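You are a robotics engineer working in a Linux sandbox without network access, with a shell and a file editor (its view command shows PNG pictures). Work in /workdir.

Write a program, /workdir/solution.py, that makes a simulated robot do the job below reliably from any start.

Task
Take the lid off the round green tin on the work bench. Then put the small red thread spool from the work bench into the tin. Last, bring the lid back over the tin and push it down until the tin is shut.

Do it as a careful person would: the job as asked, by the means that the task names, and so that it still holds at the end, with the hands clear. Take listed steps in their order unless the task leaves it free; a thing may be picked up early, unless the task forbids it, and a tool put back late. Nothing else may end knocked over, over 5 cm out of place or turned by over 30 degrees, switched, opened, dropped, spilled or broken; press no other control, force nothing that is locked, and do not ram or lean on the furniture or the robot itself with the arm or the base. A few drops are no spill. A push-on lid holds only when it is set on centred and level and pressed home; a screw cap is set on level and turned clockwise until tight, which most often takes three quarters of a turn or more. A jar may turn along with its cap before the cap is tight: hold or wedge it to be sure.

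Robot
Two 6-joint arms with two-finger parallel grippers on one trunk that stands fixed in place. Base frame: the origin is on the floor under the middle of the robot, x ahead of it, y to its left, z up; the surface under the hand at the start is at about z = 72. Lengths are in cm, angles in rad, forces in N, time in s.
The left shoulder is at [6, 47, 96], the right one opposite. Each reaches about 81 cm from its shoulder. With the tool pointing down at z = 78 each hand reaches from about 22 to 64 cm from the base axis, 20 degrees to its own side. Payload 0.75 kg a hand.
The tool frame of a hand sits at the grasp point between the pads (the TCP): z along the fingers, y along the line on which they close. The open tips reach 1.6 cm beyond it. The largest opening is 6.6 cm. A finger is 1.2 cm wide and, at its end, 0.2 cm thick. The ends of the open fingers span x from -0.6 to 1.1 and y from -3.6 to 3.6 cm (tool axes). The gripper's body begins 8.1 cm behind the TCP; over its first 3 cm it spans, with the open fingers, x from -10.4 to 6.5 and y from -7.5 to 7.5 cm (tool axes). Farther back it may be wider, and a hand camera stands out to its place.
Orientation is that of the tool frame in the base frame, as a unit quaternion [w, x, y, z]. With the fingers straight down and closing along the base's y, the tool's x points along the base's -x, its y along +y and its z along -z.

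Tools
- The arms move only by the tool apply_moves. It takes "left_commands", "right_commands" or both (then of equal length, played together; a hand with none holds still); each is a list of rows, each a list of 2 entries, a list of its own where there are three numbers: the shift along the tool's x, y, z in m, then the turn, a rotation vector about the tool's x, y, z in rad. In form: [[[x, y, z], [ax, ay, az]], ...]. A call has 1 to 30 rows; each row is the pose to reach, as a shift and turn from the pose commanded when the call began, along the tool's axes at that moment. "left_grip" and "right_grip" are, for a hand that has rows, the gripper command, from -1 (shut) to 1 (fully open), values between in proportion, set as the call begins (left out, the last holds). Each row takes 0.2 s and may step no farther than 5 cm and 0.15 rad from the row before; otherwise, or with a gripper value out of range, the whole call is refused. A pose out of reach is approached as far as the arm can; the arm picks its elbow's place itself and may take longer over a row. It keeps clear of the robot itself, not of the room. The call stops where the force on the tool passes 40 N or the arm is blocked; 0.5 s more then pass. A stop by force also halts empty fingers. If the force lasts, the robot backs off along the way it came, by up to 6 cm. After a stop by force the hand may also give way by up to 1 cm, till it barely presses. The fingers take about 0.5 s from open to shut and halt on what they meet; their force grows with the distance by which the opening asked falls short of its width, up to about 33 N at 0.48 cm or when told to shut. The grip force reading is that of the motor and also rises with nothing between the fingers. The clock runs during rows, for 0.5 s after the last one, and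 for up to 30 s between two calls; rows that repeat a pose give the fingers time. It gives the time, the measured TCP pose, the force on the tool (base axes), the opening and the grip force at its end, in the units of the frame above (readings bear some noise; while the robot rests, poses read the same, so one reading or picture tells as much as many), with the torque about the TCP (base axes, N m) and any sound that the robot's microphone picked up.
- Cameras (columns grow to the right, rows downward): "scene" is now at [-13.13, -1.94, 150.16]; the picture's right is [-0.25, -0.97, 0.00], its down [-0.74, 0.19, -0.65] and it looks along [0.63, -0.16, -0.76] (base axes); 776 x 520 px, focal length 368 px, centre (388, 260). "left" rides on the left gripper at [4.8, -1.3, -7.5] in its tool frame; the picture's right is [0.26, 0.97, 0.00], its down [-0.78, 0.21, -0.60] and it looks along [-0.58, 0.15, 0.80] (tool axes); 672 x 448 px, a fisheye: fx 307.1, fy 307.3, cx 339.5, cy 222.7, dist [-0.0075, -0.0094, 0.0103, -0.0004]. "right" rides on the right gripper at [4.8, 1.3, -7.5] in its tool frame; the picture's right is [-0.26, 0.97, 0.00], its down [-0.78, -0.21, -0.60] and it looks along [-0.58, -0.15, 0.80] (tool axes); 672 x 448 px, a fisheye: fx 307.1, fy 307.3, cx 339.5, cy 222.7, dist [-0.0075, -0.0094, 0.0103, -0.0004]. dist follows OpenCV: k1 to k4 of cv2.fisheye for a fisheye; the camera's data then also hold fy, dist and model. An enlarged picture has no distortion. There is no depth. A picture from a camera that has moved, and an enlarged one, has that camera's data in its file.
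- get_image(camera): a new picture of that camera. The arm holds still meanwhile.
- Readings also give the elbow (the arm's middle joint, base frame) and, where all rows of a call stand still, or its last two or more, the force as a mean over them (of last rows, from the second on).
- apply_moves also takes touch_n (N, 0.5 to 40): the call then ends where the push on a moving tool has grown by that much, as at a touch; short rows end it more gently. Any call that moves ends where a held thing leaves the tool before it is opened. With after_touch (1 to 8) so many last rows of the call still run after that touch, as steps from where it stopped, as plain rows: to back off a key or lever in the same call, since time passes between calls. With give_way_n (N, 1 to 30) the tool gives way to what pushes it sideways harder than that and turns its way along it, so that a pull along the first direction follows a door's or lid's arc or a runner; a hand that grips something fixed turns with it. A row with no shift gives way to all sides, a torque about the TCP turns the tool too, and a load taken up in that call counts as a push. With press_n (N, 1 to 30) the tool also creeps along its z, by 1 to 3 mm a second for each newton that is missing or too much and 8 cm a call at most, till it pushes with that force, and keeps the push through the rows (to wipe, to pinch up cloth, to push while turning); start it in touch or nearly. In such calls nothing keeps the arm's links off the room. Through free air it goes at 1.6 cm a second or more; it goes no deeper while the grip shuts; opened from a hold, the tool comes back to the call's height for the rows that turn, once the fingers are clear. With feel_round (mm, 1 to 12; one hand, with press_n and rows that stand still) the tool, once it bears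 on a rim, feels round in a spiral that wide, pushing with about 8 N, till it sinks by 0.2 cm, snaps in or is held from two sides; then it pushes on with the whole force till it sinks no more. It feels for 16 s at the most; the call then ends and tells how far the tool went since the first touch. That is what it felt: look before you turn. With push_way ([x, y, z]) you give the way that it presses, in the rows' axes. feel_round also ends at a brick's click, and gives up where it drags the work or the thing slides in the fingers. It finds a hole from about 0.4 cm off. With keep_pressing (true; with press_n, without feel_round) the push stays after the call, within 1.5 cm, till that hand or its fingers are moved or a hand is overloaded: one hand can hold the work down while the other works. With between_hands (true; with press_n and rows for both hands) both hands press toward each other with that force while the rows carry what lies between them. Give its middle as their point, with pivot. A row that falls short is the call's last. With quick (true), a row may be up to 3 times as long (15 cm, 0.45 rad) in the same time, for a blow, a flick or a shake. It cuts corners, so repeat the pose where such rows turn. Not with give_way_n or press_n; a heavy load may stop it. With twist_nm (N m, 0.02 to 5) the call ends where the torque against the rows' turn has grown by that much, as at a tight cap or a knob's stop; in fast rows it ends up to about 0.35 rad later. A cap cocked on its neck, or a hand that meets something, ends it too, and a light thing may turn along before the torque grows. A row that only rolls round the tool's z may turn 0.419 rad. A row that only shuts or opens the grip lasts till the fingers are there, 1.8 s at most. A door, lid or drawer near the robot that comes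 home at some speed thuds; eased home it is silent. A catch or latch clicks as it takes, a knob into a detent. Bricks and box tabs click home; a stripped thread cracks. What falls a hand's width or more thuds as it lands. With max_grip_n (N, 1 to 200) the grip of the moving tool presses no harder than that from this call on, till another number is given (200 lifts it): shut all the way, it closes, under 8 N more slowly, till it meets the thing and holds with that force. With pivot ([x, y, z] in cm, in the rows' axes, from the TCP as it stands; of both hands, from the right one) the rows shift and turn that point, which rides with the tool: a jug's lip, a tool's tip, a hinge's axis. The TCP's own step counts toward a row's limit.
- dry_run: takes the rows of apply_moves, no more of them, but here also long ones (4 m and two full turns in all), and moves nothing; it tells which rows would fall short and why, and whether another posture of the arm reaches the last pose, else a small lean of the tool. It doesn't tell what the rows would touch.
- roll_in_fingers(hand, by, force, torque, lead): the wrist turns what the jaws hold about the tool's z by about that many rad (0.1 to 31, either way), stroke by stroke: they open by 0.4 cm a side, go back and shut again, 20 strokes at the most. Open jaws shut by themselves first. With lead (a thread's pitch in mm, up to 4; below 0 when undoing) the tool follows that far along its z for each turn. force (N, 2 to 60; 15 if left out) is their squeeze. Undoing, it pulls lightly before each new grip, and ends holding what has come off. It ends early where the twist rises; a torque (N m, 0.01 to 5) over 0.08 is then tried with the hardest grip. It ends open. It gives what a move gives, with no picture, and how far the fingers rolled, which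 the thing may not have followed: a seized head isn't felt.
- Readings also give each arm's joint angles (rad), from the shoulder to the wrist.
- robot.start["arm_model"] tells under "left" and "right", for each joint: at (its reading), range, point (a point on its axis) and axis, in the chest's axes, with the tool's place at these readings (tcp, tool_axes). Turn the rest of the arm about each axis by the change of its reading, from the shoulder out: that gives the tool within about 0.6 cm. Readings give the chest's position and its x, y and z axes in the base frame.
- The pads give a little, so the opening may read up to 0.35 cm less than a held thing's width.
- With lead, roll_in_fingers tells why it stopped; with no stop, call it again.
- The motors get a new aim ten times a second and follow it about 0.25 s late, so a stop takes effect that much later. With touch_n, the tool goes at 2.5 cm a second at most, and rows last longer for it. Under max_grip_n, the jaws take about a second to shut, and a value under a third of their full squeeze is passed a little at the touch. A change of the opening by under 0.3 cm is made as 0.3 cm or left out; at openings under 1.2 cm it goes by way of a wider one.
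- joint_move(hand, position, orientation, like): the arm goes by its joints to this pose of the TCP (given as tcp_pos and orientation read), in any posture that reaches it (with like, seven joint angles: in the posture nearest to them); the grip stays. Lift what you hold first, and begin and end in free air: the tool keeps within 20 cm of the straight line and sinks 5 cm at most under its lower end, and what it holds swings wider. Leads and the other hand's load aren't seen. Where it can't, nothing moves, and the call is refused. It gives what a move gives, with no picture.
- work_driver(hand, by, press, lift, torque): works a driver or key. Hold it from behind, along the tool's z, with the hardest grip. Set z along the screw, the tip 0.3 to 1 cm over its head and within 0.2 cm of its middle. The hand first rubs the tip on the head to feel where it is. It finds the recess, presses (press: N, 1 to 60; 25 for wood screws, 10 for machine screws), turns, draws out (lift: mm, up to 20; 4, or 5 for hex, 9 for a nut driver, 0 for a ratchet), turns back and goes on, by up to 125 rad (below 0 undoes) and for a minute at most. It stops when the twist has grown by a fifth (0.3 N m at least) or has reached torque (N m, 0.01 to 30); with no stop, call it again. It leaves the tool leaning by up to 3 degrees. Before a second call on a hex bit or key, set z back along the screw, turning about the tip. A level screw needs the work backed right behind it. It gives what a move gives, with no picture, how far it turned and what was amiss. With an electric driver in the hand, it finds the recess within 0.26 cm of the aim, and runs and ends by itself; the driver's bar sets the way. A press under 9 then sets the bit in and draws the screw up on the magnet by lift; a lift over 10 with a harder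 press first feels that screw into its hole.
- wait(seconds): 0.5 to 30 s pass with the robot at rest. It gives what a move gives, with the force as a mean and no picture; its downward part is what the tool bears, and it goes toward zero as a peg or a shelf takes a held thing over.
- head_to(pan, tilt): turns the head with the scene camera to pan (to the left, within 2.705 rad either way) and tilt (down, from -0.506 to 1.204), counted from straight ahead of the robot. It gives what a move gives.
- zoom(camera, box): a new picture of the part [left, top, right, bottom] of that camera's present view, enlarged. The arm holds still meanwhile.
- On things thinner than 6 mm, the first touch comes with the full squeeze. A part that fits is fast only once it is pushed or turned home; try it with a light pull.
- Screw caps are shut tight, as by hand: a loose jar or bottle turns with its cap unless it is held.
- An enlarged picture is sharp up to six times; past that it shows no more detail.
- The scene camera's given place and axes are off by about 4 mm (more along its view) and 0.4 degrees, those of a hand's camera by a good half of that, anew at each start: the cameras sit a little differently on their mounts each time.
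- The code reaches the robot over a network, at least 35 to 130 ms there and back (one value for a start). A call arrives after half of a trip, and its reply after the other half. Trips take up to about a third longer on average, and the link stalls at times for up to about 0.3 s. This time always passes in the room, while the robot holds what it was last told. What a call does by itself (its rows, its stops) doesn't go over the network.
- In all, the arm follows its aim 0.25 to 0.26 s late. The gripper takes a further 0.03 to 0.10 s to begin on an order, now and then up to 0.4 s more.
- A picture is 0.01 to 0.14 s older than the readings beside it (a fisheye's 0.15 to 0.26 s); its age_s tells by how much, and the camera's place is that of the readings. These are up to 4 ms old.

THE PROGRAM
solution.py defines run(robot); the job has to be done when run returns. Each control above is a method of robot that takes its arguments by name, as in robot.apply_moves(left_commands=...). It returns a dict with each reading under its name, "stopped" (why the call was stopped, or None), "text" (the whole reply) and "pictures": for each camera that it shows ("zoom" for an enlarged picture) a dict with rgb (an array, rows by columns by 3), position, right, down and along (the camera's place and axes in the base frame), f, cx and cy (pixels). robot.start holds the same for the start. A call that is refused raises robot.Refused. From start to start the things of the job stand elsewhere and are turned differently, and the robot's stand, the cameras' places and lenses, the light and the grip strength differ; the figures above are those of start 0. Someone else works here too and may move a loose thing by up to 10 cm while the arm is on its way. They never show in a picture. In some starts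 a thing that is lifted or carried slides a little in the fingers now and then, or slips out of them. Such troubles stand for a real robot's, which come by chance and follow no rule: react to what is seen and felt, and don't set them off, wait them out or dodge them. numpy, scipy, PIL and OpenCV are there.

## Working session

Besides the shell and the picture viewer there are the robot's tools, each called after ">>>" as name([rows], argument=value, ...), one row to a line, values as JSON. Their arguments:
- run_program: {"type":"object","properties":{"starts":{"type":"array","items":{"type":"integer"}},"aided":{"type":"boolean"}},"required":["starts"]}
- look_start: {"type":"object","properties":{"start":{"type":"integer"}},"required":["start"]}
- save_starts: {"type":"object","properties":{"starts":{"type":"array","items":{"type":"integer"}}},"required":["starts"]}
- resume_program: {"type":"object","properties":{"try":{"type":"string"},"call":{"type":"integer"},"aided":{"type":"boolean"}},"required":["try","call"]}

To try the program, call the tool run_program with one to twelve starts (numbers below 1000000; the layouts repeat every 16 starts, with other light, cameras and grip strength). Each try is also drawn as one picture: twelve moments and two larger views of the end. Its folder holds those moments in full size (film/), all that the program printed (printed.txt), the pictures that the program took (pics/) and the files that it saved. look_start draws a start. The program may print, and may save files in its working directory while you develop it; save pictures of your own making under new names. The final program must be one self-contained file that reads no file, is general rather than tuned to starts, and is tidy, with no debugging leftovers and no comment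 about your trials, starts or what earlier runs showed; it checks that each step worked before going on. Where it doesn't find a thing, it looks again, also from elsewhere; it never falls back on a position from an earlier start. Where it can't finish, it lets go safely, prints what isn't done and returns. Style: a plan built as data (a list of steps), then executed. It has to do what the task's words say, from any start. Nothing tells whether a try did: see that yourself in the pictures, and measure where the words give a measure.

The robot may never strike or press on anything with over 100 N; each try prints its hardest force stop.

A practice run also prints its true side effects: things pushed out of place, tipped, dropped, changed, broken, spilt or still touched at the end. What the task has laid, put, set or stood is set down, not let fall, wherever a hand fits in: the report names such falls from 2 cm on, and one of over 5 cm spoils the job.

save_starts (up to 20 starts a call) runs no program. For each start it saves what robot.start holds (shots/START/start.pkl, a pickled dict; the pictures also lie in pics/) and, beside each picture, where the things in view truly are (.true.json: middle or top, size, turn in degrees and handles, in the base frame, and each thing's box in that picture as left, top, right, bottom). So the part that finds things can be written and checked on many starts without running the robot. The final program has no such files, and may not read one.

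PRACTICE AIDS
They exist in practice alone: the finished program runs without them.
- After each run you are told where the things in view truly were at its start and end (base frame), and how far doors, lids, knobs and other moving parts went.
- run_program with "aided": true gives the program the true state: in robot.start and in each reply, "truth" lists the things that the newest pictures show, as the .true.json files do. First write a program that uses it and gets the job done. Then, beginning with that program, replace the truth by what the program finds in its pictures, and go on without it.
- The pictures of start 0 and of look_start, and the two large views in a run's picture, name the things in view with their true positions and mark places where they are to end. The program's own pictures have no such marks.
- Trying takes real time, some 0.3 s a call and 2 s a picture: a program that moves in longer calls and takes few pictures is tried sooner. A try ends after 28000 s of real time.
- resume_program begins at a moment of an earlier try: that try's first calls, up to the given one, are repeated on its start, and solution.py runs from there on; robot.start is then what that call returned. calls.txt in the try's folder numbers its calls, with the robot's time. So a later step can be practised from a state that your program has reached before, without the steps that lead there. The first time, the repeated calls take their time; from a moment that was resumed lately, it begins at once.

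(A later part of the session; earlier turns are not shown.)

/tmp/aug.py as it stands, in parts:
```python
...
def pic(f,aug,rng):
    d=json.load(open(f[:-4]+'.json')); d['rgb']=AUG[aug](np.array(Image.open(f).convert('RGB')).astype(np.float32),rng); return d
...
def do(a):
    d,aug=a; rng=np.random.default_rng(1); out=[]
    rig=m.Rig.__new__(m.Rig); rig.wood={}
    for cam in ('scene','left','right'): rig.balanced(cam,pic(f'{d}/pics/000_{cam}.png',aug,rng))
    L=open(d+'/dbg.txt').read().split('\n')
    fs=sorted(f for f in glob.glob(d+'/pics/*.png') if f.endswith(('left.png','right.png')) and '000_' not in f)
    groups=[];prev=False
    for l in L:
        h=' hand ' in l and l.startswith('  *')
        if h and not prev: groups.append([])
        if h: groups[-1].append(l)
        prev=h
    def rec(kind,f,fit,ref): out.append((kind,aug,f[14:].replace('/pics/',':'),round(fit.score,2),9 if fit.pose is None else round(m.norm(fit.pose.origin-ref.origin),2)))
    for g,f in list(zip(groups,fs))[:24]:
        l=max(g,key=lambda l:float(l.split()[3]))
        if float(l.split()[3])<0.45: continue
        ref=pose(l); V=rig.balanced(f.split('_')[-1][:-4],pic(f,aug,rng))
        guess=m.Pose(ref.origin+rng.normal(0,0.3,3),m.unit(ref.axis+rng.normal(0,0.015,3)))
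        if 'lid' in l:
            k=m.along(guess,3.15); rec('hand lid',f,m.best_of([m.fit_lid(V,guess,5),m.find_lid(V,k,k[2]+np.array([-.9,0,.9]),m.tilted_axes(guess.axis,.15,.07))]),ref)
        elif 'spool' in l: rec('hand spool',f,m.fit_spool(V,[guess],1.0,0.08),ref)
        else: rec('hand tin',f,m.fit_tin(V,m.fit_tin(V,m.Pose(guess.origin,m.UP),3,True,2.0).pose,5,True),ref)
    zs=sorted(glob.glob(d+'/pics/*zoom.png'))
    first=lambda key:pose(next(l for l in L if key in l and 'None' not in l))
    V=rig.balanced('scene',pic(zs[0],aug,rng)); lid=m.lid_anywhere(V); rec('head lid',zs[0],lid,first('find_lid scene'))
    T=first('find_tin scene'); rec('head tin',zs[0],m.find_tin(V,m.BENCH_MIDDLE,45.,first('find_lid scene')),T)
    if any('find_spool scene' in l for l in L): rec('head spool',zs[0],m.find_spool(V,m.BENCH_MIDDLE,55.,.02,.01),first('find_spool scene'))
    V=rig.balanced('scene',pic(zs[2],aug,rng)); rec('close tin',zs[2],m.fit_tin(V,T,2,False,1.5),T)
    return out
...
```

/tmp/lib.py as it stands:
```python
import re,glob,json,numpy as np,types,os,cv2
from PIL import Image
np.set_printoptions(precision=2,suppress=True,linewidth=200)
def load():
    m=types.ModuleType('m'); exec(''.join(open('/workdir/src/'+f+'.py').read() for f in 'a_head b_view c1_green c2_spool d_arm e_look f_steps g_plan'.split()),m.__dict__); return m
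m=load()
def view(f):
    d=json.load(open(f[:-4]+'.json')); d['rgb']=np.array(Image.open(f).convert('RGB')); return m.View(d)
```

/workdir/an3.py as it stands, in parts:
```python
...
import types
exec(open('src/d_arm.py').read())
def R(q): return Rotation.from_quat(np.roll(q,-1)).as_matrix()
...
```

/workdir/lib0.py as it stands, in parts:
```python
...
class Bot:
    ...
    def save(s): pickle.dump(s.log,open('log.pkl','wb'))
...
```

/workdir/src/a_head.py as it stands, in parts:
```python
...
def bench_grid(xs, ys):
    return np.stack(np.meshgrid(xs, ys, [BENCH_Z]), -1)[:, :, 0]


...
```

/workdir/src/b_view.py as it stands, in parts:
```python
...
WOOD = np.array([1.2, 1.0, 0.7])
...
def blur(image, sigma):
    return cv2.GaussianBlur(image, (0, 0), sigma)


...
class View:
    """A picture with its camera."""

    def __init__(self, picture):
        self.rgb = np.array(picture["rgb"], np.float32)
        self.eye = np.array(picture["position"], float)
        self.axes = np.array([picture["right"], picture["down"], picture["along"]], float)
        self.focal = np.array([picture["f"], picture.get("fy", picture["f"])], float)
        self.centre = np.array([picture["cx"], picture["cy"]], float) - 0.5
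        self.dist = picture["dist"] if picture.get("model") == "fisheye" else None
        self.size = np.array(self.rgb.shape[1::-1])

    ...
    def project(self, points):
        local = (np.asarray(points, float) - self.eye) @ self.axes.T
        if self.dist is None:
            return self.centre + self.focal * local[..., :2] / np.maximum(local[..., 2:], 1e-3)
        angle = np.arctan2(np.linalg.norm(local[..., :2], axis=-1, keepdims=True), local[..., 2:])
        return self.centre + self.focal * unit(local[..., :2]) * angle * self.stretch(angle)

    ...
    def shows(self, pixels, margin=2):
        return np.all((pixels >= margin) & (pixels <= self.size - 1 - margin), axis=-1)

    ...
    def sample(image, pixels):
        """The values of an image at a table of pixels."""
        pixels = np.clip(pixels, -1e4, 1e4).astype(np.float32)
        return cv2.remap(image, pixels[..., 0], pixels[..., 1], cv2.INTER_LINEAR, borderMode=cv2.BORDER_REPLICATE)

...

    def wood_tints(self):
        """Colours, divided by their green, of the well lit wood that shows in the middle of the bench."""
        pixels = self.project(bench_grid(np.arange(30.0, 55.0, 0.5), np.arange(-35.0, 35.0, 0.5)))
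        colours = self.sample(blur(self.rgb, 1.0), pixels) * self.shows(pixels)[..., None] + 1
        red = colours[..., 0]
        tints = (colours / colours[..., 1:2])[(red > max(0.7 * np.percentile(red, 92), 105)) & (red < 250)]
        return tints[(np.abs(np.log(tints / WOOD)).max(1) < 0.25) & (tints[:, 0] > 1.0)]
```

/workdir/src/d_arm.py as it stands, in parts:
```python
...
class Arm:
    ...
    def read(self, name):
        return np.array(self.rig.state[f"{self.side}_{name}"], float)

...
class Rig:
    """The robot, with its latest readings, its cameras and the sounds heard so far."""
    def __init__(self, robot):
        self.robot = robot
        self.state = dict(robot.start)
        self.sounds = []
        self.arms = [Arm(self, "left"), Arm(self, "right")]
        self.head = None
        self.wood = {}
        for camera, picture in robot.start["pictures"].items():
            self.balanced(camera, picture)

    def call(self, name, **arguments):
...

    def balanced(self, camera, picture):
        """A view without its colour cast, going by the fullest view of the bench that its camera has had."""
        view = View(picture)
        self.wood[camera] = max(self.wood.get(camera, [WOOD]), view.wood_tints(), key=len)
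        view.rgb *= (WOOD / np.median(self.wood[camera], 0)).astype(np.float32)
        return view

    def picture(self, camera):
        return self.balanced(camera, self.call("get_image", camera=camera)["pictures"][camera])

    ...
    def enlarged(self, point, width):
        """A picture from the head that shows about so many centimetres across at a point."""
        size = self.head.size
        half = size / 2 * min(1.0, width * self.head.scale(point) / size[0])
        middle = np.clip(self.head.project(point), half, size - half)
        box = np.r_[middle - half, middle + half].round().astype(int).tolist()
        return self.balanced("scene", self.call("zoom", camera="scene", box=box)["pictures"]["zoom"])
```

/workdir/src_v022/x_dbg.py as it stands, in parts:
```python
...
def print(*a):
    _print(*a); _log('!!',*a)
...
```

```bash
cd /workdir; cat > /tmp/wb3.py <<'E'
import sys;sys.path.insert(0,'/tmp')
from lib import *
R=[]
fs=glob.glob('/workdir/shots/*/pics/*.png')+glob.glob('/workdir/runs/*/pics/000_*.png')
for f in fs:
    try: V=view(f)
    except Exception as e: continue
    t=V.wood_tints(); R.append((len(t),f[9:],np.median(t,0)[::2] if len(t) else np.array([1.2,.7]),np.percentile(t[:,2],[25,75]) if len(t) else 0))
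print(len(R))
for r in sorted(R,key=lambda r:r[0])[:12]: print(r)
print()
for r in sorted(R,key=lambda r:-np.ptp(r[3]))[:8]: print(r)
print()
for r in sorted(R,key=lambda r:r[2][0]/r[2][1])[:8]: print(r)
E
python3 /tmp/wb3.py;  python3 -c "
from PIL import Image
fs=['026_start98/pics/000_right','026_start98/pics/052_right','026_start98/pics/063_right','025_start85/pics/062_left']
ims=[Image.open(f'runs/{f}.png').convert('RGB') for f in fs]
W=Image.new('RGB',(1344,896))
for i,im in enumerate(ims): W.paste(im,((i%2)*672,(i//2)*448))
W.save('/tmp/m69.png')"
```

```text
294
(506, 'shots/5013/pics/000_right.png', array([1.22, 0.7 ], dtype=float32), array([0.69, 0.7 ]))
(560, 'shots/5/pics/000_right.png', array([1.18, 0.7 ], dtype=float32), array([0.68, 0.71]))
(699, 'shots/32/pics/000_right.png', array([1.2 , 0.73], dtype=float32), array([0.71, 0.74]))
(768, 'runs/026_start95/pics/000_left.png', array([1.24, 0.66], dtype=float32), array([0.65, 0.67]))
(782, 'runs/025_start84/pics/000_right.png', array([1.23, 0.71], dtype=float32), array([0.68, 0.72]))
(803, 'runs/025_start85/pics/000_left.png', array([1.19, 0.7 ], dtype=float32), array([0.68, 0.72]))
(811, 'shots/18/pics/000_scene.png', array([1.24, 0.72], dtype=float32), array([0.69, 0.76]))
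(855, 'runs/026_start91/pics/000_left.png', array([1.17, 0.76], dtype=float32), array([0.74, 0.78]))
(855, 'runs/025_start91/pics/000_left.png', array([1.17, 0.76], dtype=float32), array([0.74, 0.78]))
(899, 'shots/5002/pics/000_scene.png', array([1.22, 0.69], dtype=float32), array([0.68, 0.7 ]))
(937, 'runs/022_start62/pics/000_left.png', array([1.17, 0.75], dtype=float32), array([0.75, 0.76]))
(1016, 'shots/33/pics/000_right.png', array([1.18, 0.75], dtype=float32), array([0.74, 0.77]))

(3521, 'shots/5072/pics/000_scene.png', array([1.21, 0.77], dtype=float32), array([0.69, 0.79]))
(4295, 'shots/15/pics/000_scene.png', array([1.18, 0.8 ], dtype=float32), array([0.74, 0.82]))
(4464, 'shots/32/pics/000_scene.png', array([1.16, 0.78], dtype=float32), array([0.76, 0.84]))
(3510, 'shots/5024/pics/000_scene.png', array([1.19, 0.72], dtype=float32), array([0.69, 0.77]))
(2911, 'runs/025_start84/pics/000_scene.png', array([1.26, 0.67], dtype=float32), array([0.65, 0.73]))
(5123, 'runs/024_start58/pics/000_scene.png', array([1.23, 0.75], dtype=float32), array([0.69, 0.76]))
(4301, 'runs/026_start101/pics/000_scene.png', array([1.23, 0.77], dtype=float32), array([0.72, 0.79]))
(4641, 'shots/35/pics/000_scene.png', array([1.17, 0.73], dtype=float32), array([0.71, 0.78]))

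(4134, 'runs/026_start96/pics/000_scene.png', array([1.08, 0.82], dtype=float32), array([0.8 , 0.85]))
(4997, 'shots/5002/pics/000_right.png', array([1.05, 0.79], dtype=float32), array([0.75, 0.82]))
(4479, 'shots/5006/pics/000_right.png', array([1.07, 0.8 ], dtype=float32), array([0.79, 0.81]))
(4295, 'shots/13/pics/000_scene.png', array([1.12, 0.82], dtype=float32), array([0.78, 0.84]))
(4429, 'runs/026_start93/pics/000_scene.png', array([1.12, 0.82], dtype=float32), array([0.77, 0.83]))
(4415, 'shots/21/pics/000_scene.png', array([1.14, 0.82], dtype=float32), array([0.78, 0.84]))
(2566, 'shots/13/pics/000_left.png', array([1.12, 0.8 ], dtype=float32), array([0.79, 0.81]))
(4871, 'runs/023_start72/pics/000_scene.png', array([1.14, 0.81], dtype=float32), array([0.77, 0.82]))
```

View /tmp/m69.png

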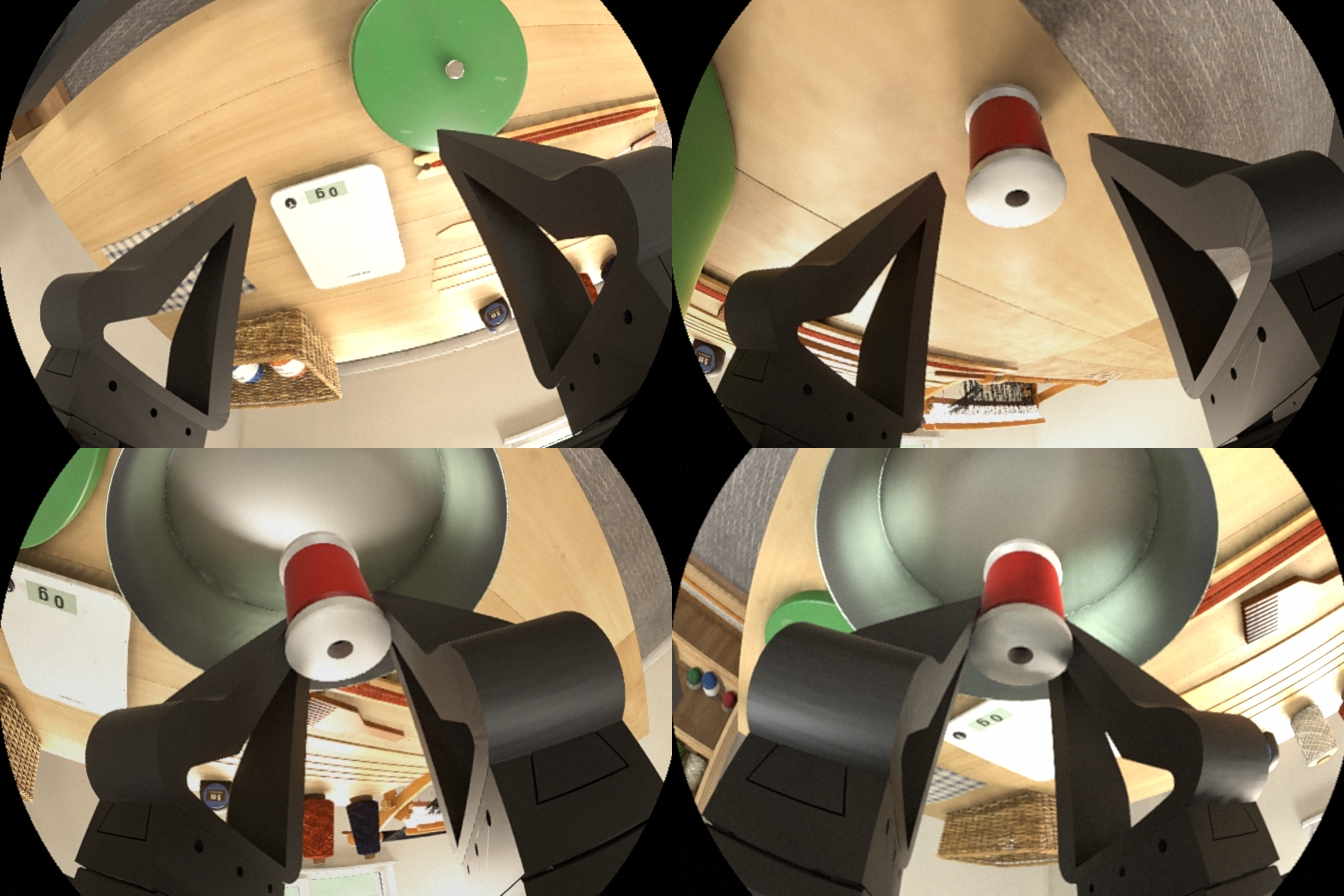

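```bash
cd /workdir; python3 - <<'E'
s=open('src/b_view.py').read()
old=s[s.index('    def wood_tints'):]
new='''    def colour_gains(self):
        """Factors that undo the camera's colour cast, going by the well lit wood in the middle of the bench."""
        pixels = self.project(bench_grid(np.arange(30.0, 55.0, 0.5), np.arange(-35.0, 35.0, 0.5)))
        colours = self.sample(blur(self.rgb, 1.0), pixels) * self.shows(pixels)[..., None] + 1
        red = colours[..., 0]
        tints = (colours / colours[..., 1:2])[(red > max(0.7 * np.percentile(red, 92), 105)) & (red < 250)]
        tints = tints[(np.abs(np.log(tints / WOOD)).max(1) < 0.25) & (tints[:, 0] > 1.0)]
        return WOOD / np.median(tints, 0) if len(tints) > 100 else np.ones(3)
'''
s=s.replace(old,new)
s=s.replace('''    def __init__(self, picture):
        self.rgb = np.array(picture["rgb"], np.float32)''','''    def __init__(self, picture, gains=1.0):
        self.rgb = (np.asarray(picture["rgb"]) * gains).astype(np.float32)''')
open('src/b_view.py','w').write(s)
s=open('src/d_arm.py').read()
s=s.replace('''        self.wood = {}
        for camera, picture in robot.start["pictures"].items():
            self.balanced(camera, picture)
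''','''        self.gains = {camera: View(picture).colour_gains() for camera, picture in robot.start["pictures"].items()}
''')
a=s.index('    def balanced'); b=s.index('    def picture(')
s=s[:a]+s[b:]
s=s.replace('return self.balanced(camera, self.call("get_image", camera=camera)["pictures"][camera])','return View(self.call("get_image", camera=camera)["pictures"][camera], self.gains.get(camera, 1.0))')
s=s.replace('return self.balanced("scene", self.call("zoom", camera="scene", box=box)["pictures"]["zoom"])','return View(self.call("zoom", camera="scene", box=box)["pictures"]["zoom"], self.gains.get("scene", 1.0))')
open('src/d_arm.py','w').write(s)
s=open('/tmp/aug.py').read()
s=s.replace("""    rig=m.Rig.__new__(m.Rig); rig.wood={}
    for cam in ('scene','left','right'): rig.balanced(cam,pic(f'{d}/pics/000_{cam}.png',aug,rng))""","""    G={cam:m.View(pic(f'{d}/pics/000_{cam}.png',aug,rng)).colour_gains() for cam in ('scene','left','right')}
    rig=types.SimpleNamespace(balanced=lambda c,p:m.View(p,G[c]))""")
open('/tmp/aug.py','w').write(s)
E
grep -n balanced src/*.py; ./build.sh x_dbg.py; python3 /tmp/aug.py '02[456]*' none,cool
```

```text
1384 solution.py
close tin
   none 30 p5 0.83 min 0.81 024_start73:008_zoom.png | err p95 0.05 max 0.05 025_start87:008_zoom.png
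   cool 30 p5 0.85 min 0.84 026_start92:008_zoom.png | err p95 0.05 max 0.05 025_start87:008_zoom.png
hand lid
   none 381 p5 0.67 min 0.5 026_start99:029_right.png | err p95 0.05 max 0.53 026_start95:028_right.png
   cool 381 p5 0.67 min 0.5 026_start99:029_right.png | err p95 0.04 max 0.16 025_start87:125_right.png
hand spool
   none 137 p5 0.68 min 0.5 025_start80:050_left.png | err p95 0.24 max 0.73 025_start81:052_left.png
   cool 137 p5 0.68 min 0.5 025_start80:050_left.png | err p95 0.3 max 0.72 025_start81:052_left.png
hand tin
   none 57 p5 0.57 min 0.54 024_start69:061_left.png | err p95 0.2 max 0.36 024_start69:061_left.png
   cool 57 p5 0.56 min 0.53 025_start91:059_left.png | err p95 0.2 max 0.26 024_start69:061_left.png
head lid
   none 30 p5 0.43 min 0.43 024_start58:006_zoom.png | err p95 0.02 max 0.06 026_start96:006_zoom.png
   cool 30 p5 0.43 min 0.43 024_start58:006_zoom.png | err p95 0.03 max 0.06 026_start96:006_zoom.png
head spool
   none 29 p5 0.65 min 0.65 025_start82:006_zoom.png | err p95 0.03 max 0.03 025_start83:006_zoom.png
   cool 29 p5 0.65 min 0.65 024_start73:006_zoom.png | err p95 0.03 max 0.03 025_start84:006_zoom.png
head tin
   none 30 p5 0.85 min 0.85 025_start81:006_zoom.png | err p95 0.01 max 0.01 024_start55:006_zoom.png
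   cool 30 p5 0.85 min 0.85 025_start81:006_zoom.png | err p95 0.01 max 0.01 024_start55:006_zoom.png
```

>>> run_program(starts=[96,69,102,103,104,105,106,107,108,109,110,111], aided=true)

```text
start 96: the program ran to its end; ended at 126 s after 98 calls; force stops 0; side effects: none; picture: runs/028_start96/film.png
truly, at the start (base frame, cm): biscuit tin middle [38.2, 0.7, 76.2], turned -90.0 degrees; thread spool middle [46.4, 23.2, 74.1], turned 87.0 degrees; lid middle [38.2, 0.7, 80.8], turned -90.0 degrees; long wound shuttle middle [52.5, 23.8, 72.7], turned -88.0 degrees; kitchen scale tare button middle [52.7, -22.7, 73.9], slid to -0.0 (shut 0.0, open 0.2); weaving comb middle [60.7, 21.1, 72.5], turned -97.0 degrees; kitchen scale middle [61.3, -17.1, 72.9], turned -90.0 degrees
truly, at the end (base frame, cm): biscuit tin middle [38.1, 1.0, 76.2], turned -90.0 degrees; thread spool middle [36.4, 3.0, 74.5], turned 103.0 degrees; kitchen scale tare button middle [52.7, -22.7, 73.9], slid to -0.0 (shut 0.0, open 0.2); long wound shuttle middle [52.5, 23.8, 72.7], turned -88.0 degrees; threading hook middle [59.9, 43.7, 72.4], turned -78.0 degrees
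truly, parts that move: kitchen scale tare button slides from 0 (shut) to 2 (open) mm: -0 at the start, -0 to -0 on the way, -0 at the end
Done: the spool is in the tin and the tin is shut.

start 69: the program ran to its end; ended at 162 s after 133 calls; force stops 0; side effects: none; picture: runs/028_start69/film.png
truly, at the start (base frame, cm): biscuit tin middle [40.8, -3.9, 76.2], turned -87.0 degrees; thread spool middle [46.3, 19.4, 74.1], turned 44.0 degrees; lid middle [40.8, -3.9, 80.8], turned -87.0 degrees; long wound shuttle middle [53.9, 19.9, 72.7], turned -85.0 degrees; weaving comb middle [62.2, 17.7, 72.5], turned -94.0 degrees
truly, at the end (base frame, cm): biscuit tin middle [40.7, -4.0, 76.2], turned -87.0 degrees; thread spool middle [40.0, -3.5, 74.5], turned 23.0 degrees; kitchen scale tare button middle [56.5, -26.5, 73.9], slid to -0.0 (shut 0.0, open 0.2); lid middle [40.7, -4.0, 80.8], turned -87.0 degrees; threading hook middle [60.3, 40.2, 72.4], turned -75.0 degrees; long wound shuttle middle [53.9, 19.9, 72.7], turned -85.0 degrees
truly, parts that move: kitchen scale tare button slides from 0 (shut) to 2 (open) mm: -0 at the start, -0 to -0 on the way, -0 at the end; top left pedestal drawer slides from 0 (shut) to 425 (open) mm: 0 at the start, 0 to 0 on the way, 0 at the end; top right pedestal drawer slides from 0 (shut) to 425 (open) mm: 0 at the start, 0 to 0 on the way, 0 at the end; second right pedestal drawer slides from 0 (shut) to 425 (open) mm: 0 at the start, 0 to 0 on the way, 0 at the end
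Trying to shut the tin: the lid slipped out of the fingers.
Trying to shut the tin: the lid slipped out of the fingers.
Done: the spool is in the tin and the tin is shut.

start 102: the program ran to its end; ended at 129 s after 108 calls; force stops 0; side effects: none; picture: runs/028_start102/film.png
truly, at the start (base frame, cm): biscuit tin middle [39.5, -7.4, 76.2], turned -87.0 degrees; thread spool middle [35.7, 19.2, 74.1], turned 26.0 degrees; lid middle [39.5, -7.4, 80.8], turned -87.0 degrees; long wound shuttle middle [52.9, 16.3, 72.7], turned -86.0 degrees; weaving comb middle [61.2, 14.0, 72.5], turned -94.0 degrees; kitchen scale tare button middle [55.0, -30.2, 73.9], slid to -0.0 (shut 0.0, open 0.2); pick-up stick middle [68.5, 18.5, 72.2], turned -89.0 degrees
truly, at the end (base frame, cm): biscuit tin middle [39.3, -7.2, 76.2], turned -87.0 degrees; thread spool middle [38.4, -6.3, 74.5], turned 9.0 degrees; lid middle [39.3, -7.2, 80.8], turned -86.0 degrees; kitchen scale tare button middle [55.0, -30.2, 73.9], slid to -0.0 (shut 0.0, open 0.2); threading hook middle [59.4, 36.5, 72.4], turned -75.0 degrees
truly, parts that move: kitchen scale tare button slides from 0 (shut) to 2 (open) mm: -0 at the start, -0 to -0 on the way, -0 at the end; top right pedestal drawer slides from 0 (shut) to 425 (open) mm: 0 at the start, 0 to 0 on the way, 0 at the end
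Trying to put the spool into the tin: the spool has moved.
Done: the spool is in the tin and the tin is shut.

start 103: the program ran to its end; ended at 149 s after 120 calls; force stops 0; side effects: none; picture: runs/028_start103/film.png
truly, at the start (base frame, cm): biscuit tin middle [46.4, -7.1, 76.2], turned -91.0 degrees; thread spool middle [36.6, 19.6, 74.1], turned 5.0 degrees; lid middle [46.4, -7.1, 80.8], turned -91.0 degrees; kitchen scale tare button middle [60.2, -30.9, 73.9], slid to -0.0 (shut 0.0, open 0.2); long wound shuttle middle [61.4, 15.6, 72.7], turned -90.0 degrees
truly, at the end (base frame, cm): biscuit tin middle [46.0, -6.9, 76.2], turned -91.0 degrees; thread spool middle [47.2, -13.5, 74.5], turned 0.0 degrees; lid middle [46.0, -6.9, 80.8], turned -92.0 degrees; kitchen scale tare button middle [60.2, -30.9, 73.9], slid to -0.0 (shut 0.0, open 0.2)
truly, parts that move: kitchen scale tare button slides from 0 (shut) to 2 (open) mm: -0 at the start, -0 to -0 on the way, -0 at the end; top left pedestal drawer slides from 0 (shut) to 425 (open) mm: 0 at the start, 0 to 0 on the way, 0 at the end; second left pedestal drawer slides from 0 (shut) to 425 (open) mm: 0 at the start, 0 to 0 on the way, 0 at the end; top right pedestal drawer slides from 0 (shut) to 425 (open) mm: 0 at the start, 0 to 0 on the way, 0 at the end; second right pedestal drawer slides from 0 (shut) to 425 (open) mm: 0 at the start, 0 to 0 on the way, 0 at the end
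Done: the spool is in the tin and the tin is shut.

start 104: the program ran to its end; ended at 241 s after 192 calls; force stops 0; side effects: none; picture: runs/028_start104/film.png
truly, at the start (base frame, cm): biscuit tin middle [41.9, -11.7, 76.2], turned -92.0 degrees; thread spool middle [34.6, 12.2, 74.1], turned -22.0 degrees; lid middle [41.9, -11.7, 80.8], turned -92.0 degrees; kitchen scale middle [64.1, -30.6, 72.9], turned -92.0 degrees; long wound shuttle middle [57.3, 10.7, 72.7], turned -91.0 degrees
truly, at the end (base frame, cm): biscuit tin middle [42.0, -11.6, 76.2], turned -92.0 degrees; thread spool middle [41.7, -12.2, 74.5], turned 13.0 degrees; lid middle [42.0, -11.6, 80.8], turned -91.0 degrees; kitchen scale tare button middle [55.3, -35.8, 73.9], slid to -0.0 (shut 0.0, open 0.2)
truly, parts that move: kitchen scale tare button slides from 0 (shut) to 2 (open) mm: -0 at the start, -0 to -0 on the way, -0 at the end; top left pedestal drawer slides from 0 (shut) to 425 (open) mm: 0 at the start, 0 to 0 on the way, 0 at the end; second left pedestal drawer slides from 0 (shut) to 425 (open) mm: 0 at the start, 0 to 0 on the way, 0 at the end; top right pedestal drawer slides from 0 (shut) to 425 (open) mm: 0 at the start, 0 to 0 on the way, 0 at the end
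Trying to put the spool into the tin: the spool has moved.
Trying to shut the tin: the lid slipped out of the fingers.
Trying to shut the tin: the lid slipped out of the fingers.
Done: the spool is in the tin and the tin is shut.

start 105: the program ran to its end; ended at 120 s after 98 calls; force stops 0; side effects: none; picture: runs/028_start105/film.png
truly, at the start (base frame, cm): biscuit tin middle [40.9, -0.8, 76.2], turned -87.0 degrees; thread spool middle [29.8, 16.5, 74.1], turned 155.0 degrees; lid middle [40.9, -0.8, 80.8], turned -87.0 degrees; kitchen scale tare button middle [56.4, -23.6, 73.9], slid to -0.0 (shut 0.0, open 0.2); kitchen scale middle [64.8, -17.7, 72.9], turned -87.0 degrees
truly, at the end (base frame, cm): biscuit tin middle [40.8, -0.8, 76.2], turned -87.0 degrees; thread spool middle [39.6, -0.5, 74.5], turned 157.0 degrees; long wound shuttle middle [54.3, 22.8, 72.7], turned -86.0 degrees; kitchen scale tare button middle [56.4, -23.6, 73.9], slid to -0.0 (shut 0.0, open 0.2)
truly, parts that move: kitchen scale tare button slides from 0 (shut) to 2 (open) mm: -0 at the start, -0 to -0 on the way, -0 at the end; top left pedestal drawer slides from 0 (shut) to 425 (open) mm: 0 at the start, 0 to 0 on the way, 0 at the end; top right pedestal drawer slides from 0 (shut) to 425 (open) mm: 0 at the start, 0 to 0 on the way, 0 at the end; second right pedestal drawer slides from 0 (shut) to 425 (open) mm: 0 at the start, 0 to 0 on the way, 0 at the end
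Done: the spool is in the tin and the tin is shut.

start 106: the program ran to its end; ended at 195 s after 152 calls; force stops 0; side effects: none; picture: runs/028_start106/film.png
truly, at the start (base frame, cm): biscuit tin middle [45.5, -10.1, 76.2], turned -89.0 degrees; thread spool middle [35.8, 15.0, 74.1], turned -117.0 degrees; lid middle [45.5, -10.1, 80.8], turned -89.0 degrees; long wound shuttle middle [59.4, 13.2, 72.7], turned -87.0 degrees; weaving comb middle [67.6, 10.7, 72.5], turned -96.0 degrees
truly, at the end (base frame, cm): biscuit tin middle [45.1, -10.2, 76.2], turned -89.0 degrees; thread spool middle [45.5, -10.1, 74.5], turned -141.0 degrees; lid middle [45.1, -10.2, 80.8], turned -90.0 degrees; kitchen scale tare button middle [60.4, -33.3, 73.9], slid to -0.0 (shut 0.0, open 0.2)
truly, parts that move: kitchen scale tare button slides from 0 (shut) to 2 (open) mm: -0 at the start, -0 to -0 on the way, -0 at the end; top left pedestal drawer slides from 0 (shut) to 425 (open) mm: 0 at the start, 0 to 0 on the way, 0 at the end; second left pedestal drawer slides from 0 (shut) to 425 (open) mm: 0 at the start, 0 to 0 on the way, 0 at the end; top right pedestal drawer slides from 0 (shut) to 425 (open) mm: 0 at the start, 0 to 0 on the way, 0 at the end; second right pedestal drawer slides from 0 (shut) to 425 (open) mm: 0 at the start, 0 to 0 on the way, 0 at the end
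Trying to put the spool into the tin: the spool has moved.
Trying to shut the tin: the lid slipped out of the fingers.
Done: the spool is in the tin and the tin is shut.

start 107: the program ran to its end; ended at 129 s after 101 calls; force stops 0; side effects: none; picture: runs/028_start107/film.png
truly, at the start (base frame, cm): biscuit tin middle [37.1, -1.8, 76.2], turned -90.0 degrees; thread spool middle [30.0, 12.1, 74.1], turned 120.0 degrees; lid middle [37.1, -1.8, 80.8], turned -90.0 degrees; kitchen scale tare button middle [51.6, -25.2, 73.9], slid to -0.0 (shut 0.0, open 0.2); long wound shuttle middle [51.4, 21.3, 72.7], turned -88.0 degrees; kitchen scale middle [60.2, -19.7, 72.9], turned -90.0 degrees; weaving comb middle [59.6, 18.6, 72.5], turned -97.0 degrees
truly, at the end (base frame, cm): biscuit tin middle [37.3, -1.8, 76.2], turned -90.0 degrees; thread spool middle [36.6, -1.0, 74.5], turned 119.0 degrees; kitchen scale tare button middle [51.6, -25.2, 73.9], slid to -0.0 (shut 0.0, open 0.2); long wound shuttle middle [51.4, 21.3, 72.7], turned -88.0 degrees; threading hook middle [58.8, 41.2, 72.4], turned -78.0 degrees; lid middle [37.3, -1.8, 80.8], turned -87.0 degrees
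truly, parts that move: kitchen scale tare button slides from 0 (shut) to 2 (open) mm: -0 at the start, -0 to -0 on the way, -0 at the end
Done: the spool is in the tin and the tin is shut.

start 108: the program ran to its end; ended at 160 s after 131 calls; force stops 0; side effects: none; picture: runs/028_start108/film.png
truly, at the start (base frame, cm): biscuit tin middle [41.6, -6.5, 76.2], turned -94.0 degrees; thread spool middle [44.8, 22.0, 74.1], turned -17.0 degrees; lid middle [41.6, -6.5, 80.8], turned -94.0 degrees; long wound shuttle middle [57.8, 15.3, 72.7], turned -93.0 degrees; kitchen scale tare button middle [54.2, -31.1, 73.9], slid to -0.0 (shut 0.0, open 0.2); kitchen scale middle [63.2, -26.2, 72.9], turned -94.0 degrees; weaving comb middle [65.7, 12.0, 72.5], turned -101.0 degrees
truly, at the end (base frame, cm): biscuit tin middle [41.3, -6.3, 76.2], turned -94.0 degrees; thread spool middle [41.1, -5.2, 74.5], turned -43.0 degrees; kitchen scale tare button middle [54.2, -31.1, 73.9], slid to -0.0 (shut 0.0, open 0.2); lid middle [41.3, -6.3, 80.8], turned -97.0 degrees
truly, parts that move: kitchen scale tare button slides from 0 (shut) to 2 (open) mm: -0 at the start, -0 to -0 on the way, -0 at the end; top left pedestal drawer slides from 0 (shut) to 425 (open) mm: 0 at the start, 0 to 0 on the way, 0 at the end; second left pedestal drawer slides from 0 (shut) to 425 (open) mm: 0 at the start, 0 to 0 on the way, 0 at the end
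Trying to take the lid off the tin: the lid slipped out of the fingers.
Trying to shut the tin: the lid slipped out of the fingers.
Done: the spool is in the tin and the tin is shut.

start 109: the program ran to its end; ended at 118 s after 98 calls; force stops 0; side effects: none; picture: runs/028_start109/film.png
truly, at the start (base frame, cm): biscuit tin middle [40.1, -6.5, 76.2], turned -95.0 degrees; thread spool middle [42.6, 9.5, 74.1], turned -115.0 degrees; lid middle [40.1, -6.5, 80.8], turned -95.0 degrees; long wound shuttle middle [56.4, 15.3, 72.7], turned -93.0 degrees; kitchen scale tare button middle [52.5, -31.1, 73.9], slid to -0.0 (shut 0.0, open 0.2); weaving comb middle [64.3, 11.9, 72.5], turned -102.0 degrees
truly, at the end (base frame, cm): biscuit tin middle [40.2, -6.4, 76.2], turned -95.0 degrees; thread spool middle [40.0, -5.3, 74.5], turned -127.0 degrees; kitchen scale tare button middle [52.5, -31.1, 73.9], slid to -0.0 (shut 0.0, open 0.2); lid middle [40.2, -6.4, 80.8], turned -93.0 degrees
truly, parts that move: kitchen scale tare button slides from 0 (shut) to 2 (open) mm: -0 at the start, -0 to -0 on the way, -0 at the end; top left pedestal drawer slides from 0 (shut) to 425 (open) mm: 0 at the start, 0 to 0 on the way, 0 at the end
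Done: the spool is in the tin and the tin is shut.

start 110: the program ran to its end; ended at 167 s after 133 calls; force stops 0; side effects: none; picture: runs/028_start110/film.png
truly, at the start (base frame, cm): biscuit tin middle [46.5, -7.9, 76.2], turned -84.0 degrees; thread spool middle [46.0, 16.6, 74.1], turned 153.0 degrees; lid middle [46.5, -7.9, 80.8], turned -84.0 degrees; long wound shuttle middle [58.5, 16.5, 72.7], turned -82.0 degrees; weaving comb middle [66.9, 14.7, 72.5], turned -91.0 degrees
truly, at the end (base frame, cm): biscuit tin middle [46.5, -7.9, 76.2], turned -84.0 degrees; thread spool middle [46.1, -8.1, 74.5], turned 138.0 degrees; lid middle [46.5, -7.9, 80.8], turned -84.0 degrees
truly, parts that move: kitchen scale tare button slides from 0 (shut) to 2 (open) mm: -0 at the start, -0 to -0 on the way, -0 at the end; top left pedestal drawer slides from 0 (shut) to 425 (open) mm: 0 at the start, 0 to 0 on the way, 0 at the end; top right pedestal drawer slides from 0 (shut) to 425 (open) mm: 0 at the start, 0 to 0 on the way, 0 at the end; second right pedestal drawer slides from 0 (shut) to 425 (open) mm: 0 at the start, 0 to 0 on the way, 0 at the end; second left pedestal drawer slides from 0 (shut) to 425 (open) mm: 0 at the start, 0 to 0 on the way, 0 at the end
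Trying to put the spool into the tin: the hand's camera does not show the spool.
Done: the spool is in the tin and the tin is shut.

start 111: the program ran to its end; ended at 126 s after 106 calls; force stops 0; side effects: none; picture: runs/028_start111/film.png
truly, at the start (base frame, cm): biscuit tin middle [38.6, -4.3, 76.2], turned -89.0 degrees; thread spool middle [29.2, 20.4, 74.1], turned 28.0 degrees; lid middle [38.6, -4.3, 80.8], turned -89.0 degrees; kitchen scale tare button middle [53.6, -27.4, 73.9], slid to -0.0 (shut 0.0, open 0.2); kitchen scale middle [62.0, -21.7, 72.9], turned -89.0 degrees
truly, at the end (base frame, cm): biscuit tin middle [38.5, -4.3, 76.2], turned -89.0 degrees; thread spool middle [38.3, -3.0, 74.5], turned 42.0 degrees; kitchen scale tare button middle [53.6, -27.4, 73.9], slid to -0.0 (shut 0.0, open 0.2); lid middle [38.5, -4.3, 80.8], turned -87.0 degrees; threading hook middle [59.5, 39.2, 72.4], turned -77.0 degrees; long wound shuttle middle [52.5, 19.1, 72.7], turned -87.0 degrees
truly, parts that move: kitchen scale tare button slides from 0 (shut) to 2 (open) mm: -0 at the start, -0 to -0 on the way, -0 at the end
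Trying to put the spool into the tin: the hand's camera does not show the spool.
Done: the spool is in the tin and the tin is shut.
```

```bash
cd /workdir; cat show.sh; echo; sed -n '/== pick_up_spool/,/== spool_is_in_tin/p' runs/028_start103/dbg.txt | ./show.sh | cut -c1-220
```

```text
#!/bin/bash
sed -E 's/ ld \[[^]]*\]//;s/np.float64//g; s/([0-9]\.[0-9][0-9])[0-9]+/\1/g; s/ +/ /g; s/\[ /[/g; s/ \]/]/g' | cut -c1-${1:-190}

== pick_up_spool
 * fit_tin scene 0.89 [45.7 -6.47 72.] tilt [0. 0.] 0.0s
 * find_spool scene 0.74 [36.42 20.06 74.15] tilt [-0.23 -0.13] 0.1s
 way left ((-0.39, (-3.35)), WayIn(lean=(0.30), height=4.3, short=(3.0)))
 way right ((-8.55, (-5.76)), WayIn(lean=(0.40), height=4.3, short=(0.0)))
-- pass_spool_on
 40 grip l t 43.6 p [29.89 38.25 105.08] F [10 -4 1] o 5.21 L[44.1 -30.8 72.02]/0 T[45.9 -6.9 72.]/0 S[36.6 19.6 74.1]/0
 41 move l t 46.6 p [32.84 23.11 85.31] e [-0.06 -0.06 -0.33] F [-8 8 3] o 5.21 L[44.1 -30.8 72.02]/0 T[45.9 -6.9 72.]/0 S[36.6 19.6 74.1]/0
 * fit_spool hand 0.74 [36.31 20.15 73.58] tilt [0.11 1.41] 0.0s
 43 move l t 48.6 p [35.93 20.57 79.12] e [0.07 0.03 -0.13] F [-8 6 5] o 5.21 L[44.1 -30.8 72.02]/0 T[45.9 -6.9 72.]/0 S[36.6 19.6 74.1]/0
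 * fit_spool hand 0.74 [36.45 20.23 73.67] tilt [0.73 1.48] 0.0s
 45 move l t 50.0 p [36.8 19.91 74.83] e [0.09 -0.09 -0.09] F [-8 8 5] o 5.21 L[44.1 -30.8 72.02]/0 T[45.9 -6.9 72.]/0 S[36.6 19.6 74.1]/0
 * fit_spool hand 0.76 [36.58 20.25 73.67] tilt [0.23 0.49] 0.0s
 47 grip l t 52.7 p [36.89 19.87 74.83] F [-4 4 6] o 2.1 L[44.1 -30.8 72.02]/0 T[45.9 -6.9 72.]/0 S[36.6 19.5 74.2]/0
 48 move l t 54.8 p [36.86 19.81 85.74] e [-0.03 -0.06 0.14] F [-1 1 -10] o 2.1 L[44.1 -30.8 72.02]/0 T[45.9 -6.9 72.]/0 S[36.7 19.5 85.1]/0
 49 move l t 57.0 p [36.01 7.1 85.17] e [0.01 0.1 -0.43] F [-10 14 -1] o 2.1 L[44.1 -30.8 72.02]/0 T[45.9 -6.9 72.]/0 S[35.8 6.8 84.6]/1
 50 move l t 59.2 p [35.89 7.11 75.94] e [-0.11 0.11 -0.09] F [2 -1 5] o 2.1 L[44.1 -30.8 72.02]/0 T[45.9 -6.9 72.]/0 S[35.6 6.7 75.3]/1
 51 nudge l t 60.5 p [35.88 7.11 75.18] e [-0.12 0.11 -0.11] F [-5 7 5] o 2.1 L[44.1 -30.8 72.02]/0 T[45.9 -6.9 72.]/0 S[35.6 6.7 74.5]/0
 52 nudge l t 61.7 p [36.01 6.99 74.77] e [0.01 -0.01 0.24] F [-8 12 10] o 2.1 L[44.1 -30.8 72.02]/0 T[45.9 -6.9 72.]/0 S[35.7 6.6 74.2]/0
 53 nudge l t 62.8 p [36.18 6.72 74.78] e [0.18 -0.28 0.66] F [-7 9 14] o 2.1 L[44.1 -30.8 72.02]/0 T[45.9 -6.9 72.]/0 S[35.8 6.3 74.1]/0
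 54 nudge l t 64.0 p [36.19 6.73 74.72] e [0.19 -0.27 -0.06] F [-6 8 14] o 2.1 L[44.1 -30.8 72.02]/0 T[45.9 -6.9 72.]/0 S[35.8 6.3 74.1]/0
 55 relax l t 65.2 p [36.18 6.71 74.68] F [-3 4 2] o 2.07 L[44.1 -30.8 72.02]/0 T[45.9 -6.9 72.]/0 S[35.8 6.3 74.2]/0
 56 grip l t 66.8 p [36.17 6.7 74.68] F [-3 4 -1] o 5.15 L[44.1 -30.8 72.02]/0 T[45.9 -6.9 72.]/0 S[35.8 6.3 74.1]/0
 57 move l t 69.1 p [36.25 6.73 88.85] e [0.08 0.03 -0.15] F [-1 -1 -9] o 5.15 L[44.1 -30.8 72.02]/0 T[45.9 -6.9 72.]/0 S[35.8 6.3 74.1]/0
 58 move l t 73.1 p [29.72 38.4 105.21] e [-0.27 0.4 0.22] F [2 -2 -8] o 5.15 L[44.1 -30.8 72.02]/0 T[45.9 -6.9 72.]/0 S[35.8 6.3 74.1]/0
 * fit_tin scene 0.9 [45.7 -6.47 72.] tilt [0. 0.] 0.0s
 * find_spool scene 0.71 [35.64 6.77 74.15] tilt [-0.29 -0.02] 0.1s
 way left ((-0.39, (-3.35)), WayIn(lean=(0.30), height=4.3, short=(3.0)))
 way right ((0.0, (-1.57)), WayIn(lean=(0.25), height=4.3, short=(0.0)))
 61 grip r t 74.9 p [30.04 -38.13 105.19] F [4 1 -6] o 5.21 L[44.1 -30.8 72.02]/0 T[45.9 -6.9 72.]/0 S[35.8 6.3 74.1]/0
 62 move r t 79.7 p [30.94 1.84 84.86] e [-0.31 -0.36 -1.11] F [-8 -18 2] o 5.21 L[44.1 -30.8 72.02]/0 T[45.9 -6.9 72.]/0 S[35.8 6.3 74.1]/0
 * fit_spool hand 0.77 [36.09 7.84 73.97] tilt [-0.61 -2.07] 0.0s
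 64 move r t 81.7 p [35.16 6.49 80.22] e [0.05 -0.33 -0.42] F [-14 -25 1] o 5.21 L[44.1 -30.8 72.02]/0 T[45.9 -6.9 72.]/0 S[35.8 6.3 74.1]/0
 * fit_spool hand 0.73 [35.66 7.53 74.46] tilt [-1.11 -2.83] 0.0s
 66 move r t 83.0 p [35.9 7.78 76.61] e [0.11 0.12 -0.29] F [-13 -26 4] o 5.21 L[44.1 -30.8 72.02]/0 T[45.9 -6.9 72.]/0 S[35.8 6.3 74.1]/0
 * fit_spool hand 0.74 [35.52 7.46 74.4] tilt [-1.3 -2.51] 0.0s
 68 nudge r t 84.2 p [35.58 7.59 76.47] e [-0.12 -0.06 -0.14] F [-8 -16 -1] o 5.21 L[44.1 -30.8 72.02]/0 T[45.9 -6.9 72.]/0 S[35.8 6.3 74.1]/0
 69 grip r t 86.8 p [35.6 7.65 76.46] F [12 23 0] o 2.46 L[44.1 -30.8 72.02]/0 T[45.9 -6.9 72.]/0 S[35.5 6.7 74.2]/0
== set_spool_in_tin
 70 move r t 88.9 p [35.59 7.56 86.37] e [-0.01 -0.09 -0.59] F [-1 -3 -9] o 2.46 L[44.1 -30.8 72.02]/0 T[45.9 -6.9 72.]/0 S[35.4 6.7 84.1]/1
 71 move r t 91.5 p [39.93 -12.21 87.23] e [0. 0.15 0.32] F [12 14 -4] o 2.46 L[44.1 -30.8 72.02]/0 T[45.9 -6.9 72.]/0 S[39.7 -12.9 85.]/2
 * fit_tin scene 0.88 [45.7 -6.47 72.] tilt [0. 0.] 0.0s
 * fit_tin hand 0.53 [46.02 -6.2 72.48] tilt [0. 0.] 0.1s
 * fit_tin hand 0.79 [46.03 -6.07 72.41] tilt [-0.28 -1.31] 0.0s
 * fit_tin hand 0.52 [46.03 -6.2 72.47] tilt [0. 0.] 0.0s
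 * fit_tin hand 0.79 [46.03 -6.07 72.41] tilt [-0.28 -1.31] 0.0s
 * fit_tin hand 0.55 [46.02 -6.2 72.48] tilt [0. 0.] 0.0s
 * fit_tin hand 0.76 [46.03 -6.07 72.41] tilt [-0.28 -1.31] 0.0s
 * fit_tin hand 0.51 [46.03 -6.2 72.47] tilt [0. 0.] 0.0s
 * fit_tin hand 0.79 [46.03 -6.07 72.41] tilt [-0.28 -1.31] 0.0s
 * fit_tin hand 0.53 [46.02 -6.19 72.48] tilt [0. 0.] 0.0s
 * fit_tin hand 0.76 [46.03 -6.07 72.41] tilt [-0.28 -1.31] 0.0s
 74 move r t 94.2 p [45.61 -6.07 87.42] e [-0.38 0.2 0.06] F [-17 -17 0] o 2.46 L[44.1 -30.8 72.02]/0 T[45.9 -6.9 72.]/0 S[45.4 -6.8 85.2]/1
 * fit_tin scene 0.89 [45.69 -6.47 72.] tilt [0. 0.] 0.0s
 * fit_tin hand 0.92 [45.73 -5.87 72.32] tilt [0. 0.] 0.0s
 * fit_tin hand 0.89 [45.74 -5.84 72.32] tilt [-0.06 -1.02] 0.0s
 * fit_tin hand 0.91 [45.73 -5.87 72.32] tilt [0. 0.] 0.0s
 * fit_tin hand 0.89 [45.74 -5.84 72.32] tilt [-0.05 -1.02] 0.0s
 * fit_tin hand 0.92 [45.73 -5.87 72.32] tilt [0. 0.] 0.0s
 * fit_tin hand 0.89 [45.74 -5.84 72.32] tilt [-0.06 -1.02] 0.0s
 * fit_tin hand 0.91 [45.73 -5.87 72.32] tilt [0. 0.] 0.0s
 * fit_tin hand 0.89 [45.74 -5.84 72.32] tilt [-0.06 -1.02] 0.0s
 * fit_tin hand 0.92 [45.73 -5.87 72.32] tilt [0. 0.] 0.0s
 * fit_tin hand 0.89 [45.74 -5.84 72.32] tilt [-0.06 -1.02] 0.0s
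 77 move r t 96.7 p [45.92 -5.94 78.22] e [0.19 0.05 0.25] F [4 3 5] o 2.46 L[44.1 -30.8 72.02]/0 T[45.9 -6.9 72.]/0 S[45.7 -6.7 76.]/1
 78 nudge r t 97.9 p [45.74 -5.94 77.37] e [0.01 0.05 -0.11] F [-12 -12 4] o 2.46 L[44.1 -30.8 72.02]/0 T[45.9 -6.9 72.]/0 S[45.5 -6.8 75.1]/1
 79 nudge r t 99.0 p [45.73 -5.93 76.78] e [0. 0.06 0.15] F [-12 -12 7] o 2.46 L[44.1 -30.8 72.02]/0 T[45.9 -6.9 72.]/0 S[45.5 -6.7 74.6]/1
 80 nudge r t 100.2 p [45.87 -5.75 76.78] e [0.14 0.24 0.74] F [-9 -10 10] o 2.46 L[44.1 -30.8 72.02]/0 T[45.9 -6.9 72.]/0 S[45.6 -6.6 74.6]/0
 81 nudge r t 101.4 p [45.78 -5.93 76.75] e [0.05 0.06 -0.03] F [-12 -12 13] o 2.44 L[44.1 -30.8 72.02]/0 T[45.9 -6.9 72.]/0 S[45.5 -6.7 74.5]/0
 82 relax r t 102.5 p [45.76 -5.98 76.76] F [-7 -7 -1] o 2.44 L[44.1 -30.8 72.02]/0 T[45.9 -6.9 72.]/0 S[45.5 -6.8 74.6]/0
 83 grip r t 104.1 p [45.76 -5.98 76.76] F [-7 -6 0] o 4.34 L[44.1 -30.8 72.02]/0 T[45.9 -6.9 72.]/0 S[45.5 -6.8 74.5]/0
 84 move r t 106.2 p [45.62 -6.16 88.48] e [-0.14 -0.18 -0.52] F [-1 0 -10] o 4.34 L[44.1 -30.8 72.02]/0 T[45.9 -6.9 72.]/0 S[45.5 -6.8 74.5]/0
 85 move r t 110.4 p [29.95 -38.13 105.39] e [-0.06 -0.13 0.4] F [12 5 3] o 4.34 L[44.1 -30.8 72.02]/0 T[45.9 -6.9 72.]/0 S[45.5 -6.8 74.5]/0
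== spool_is_in_tin
```

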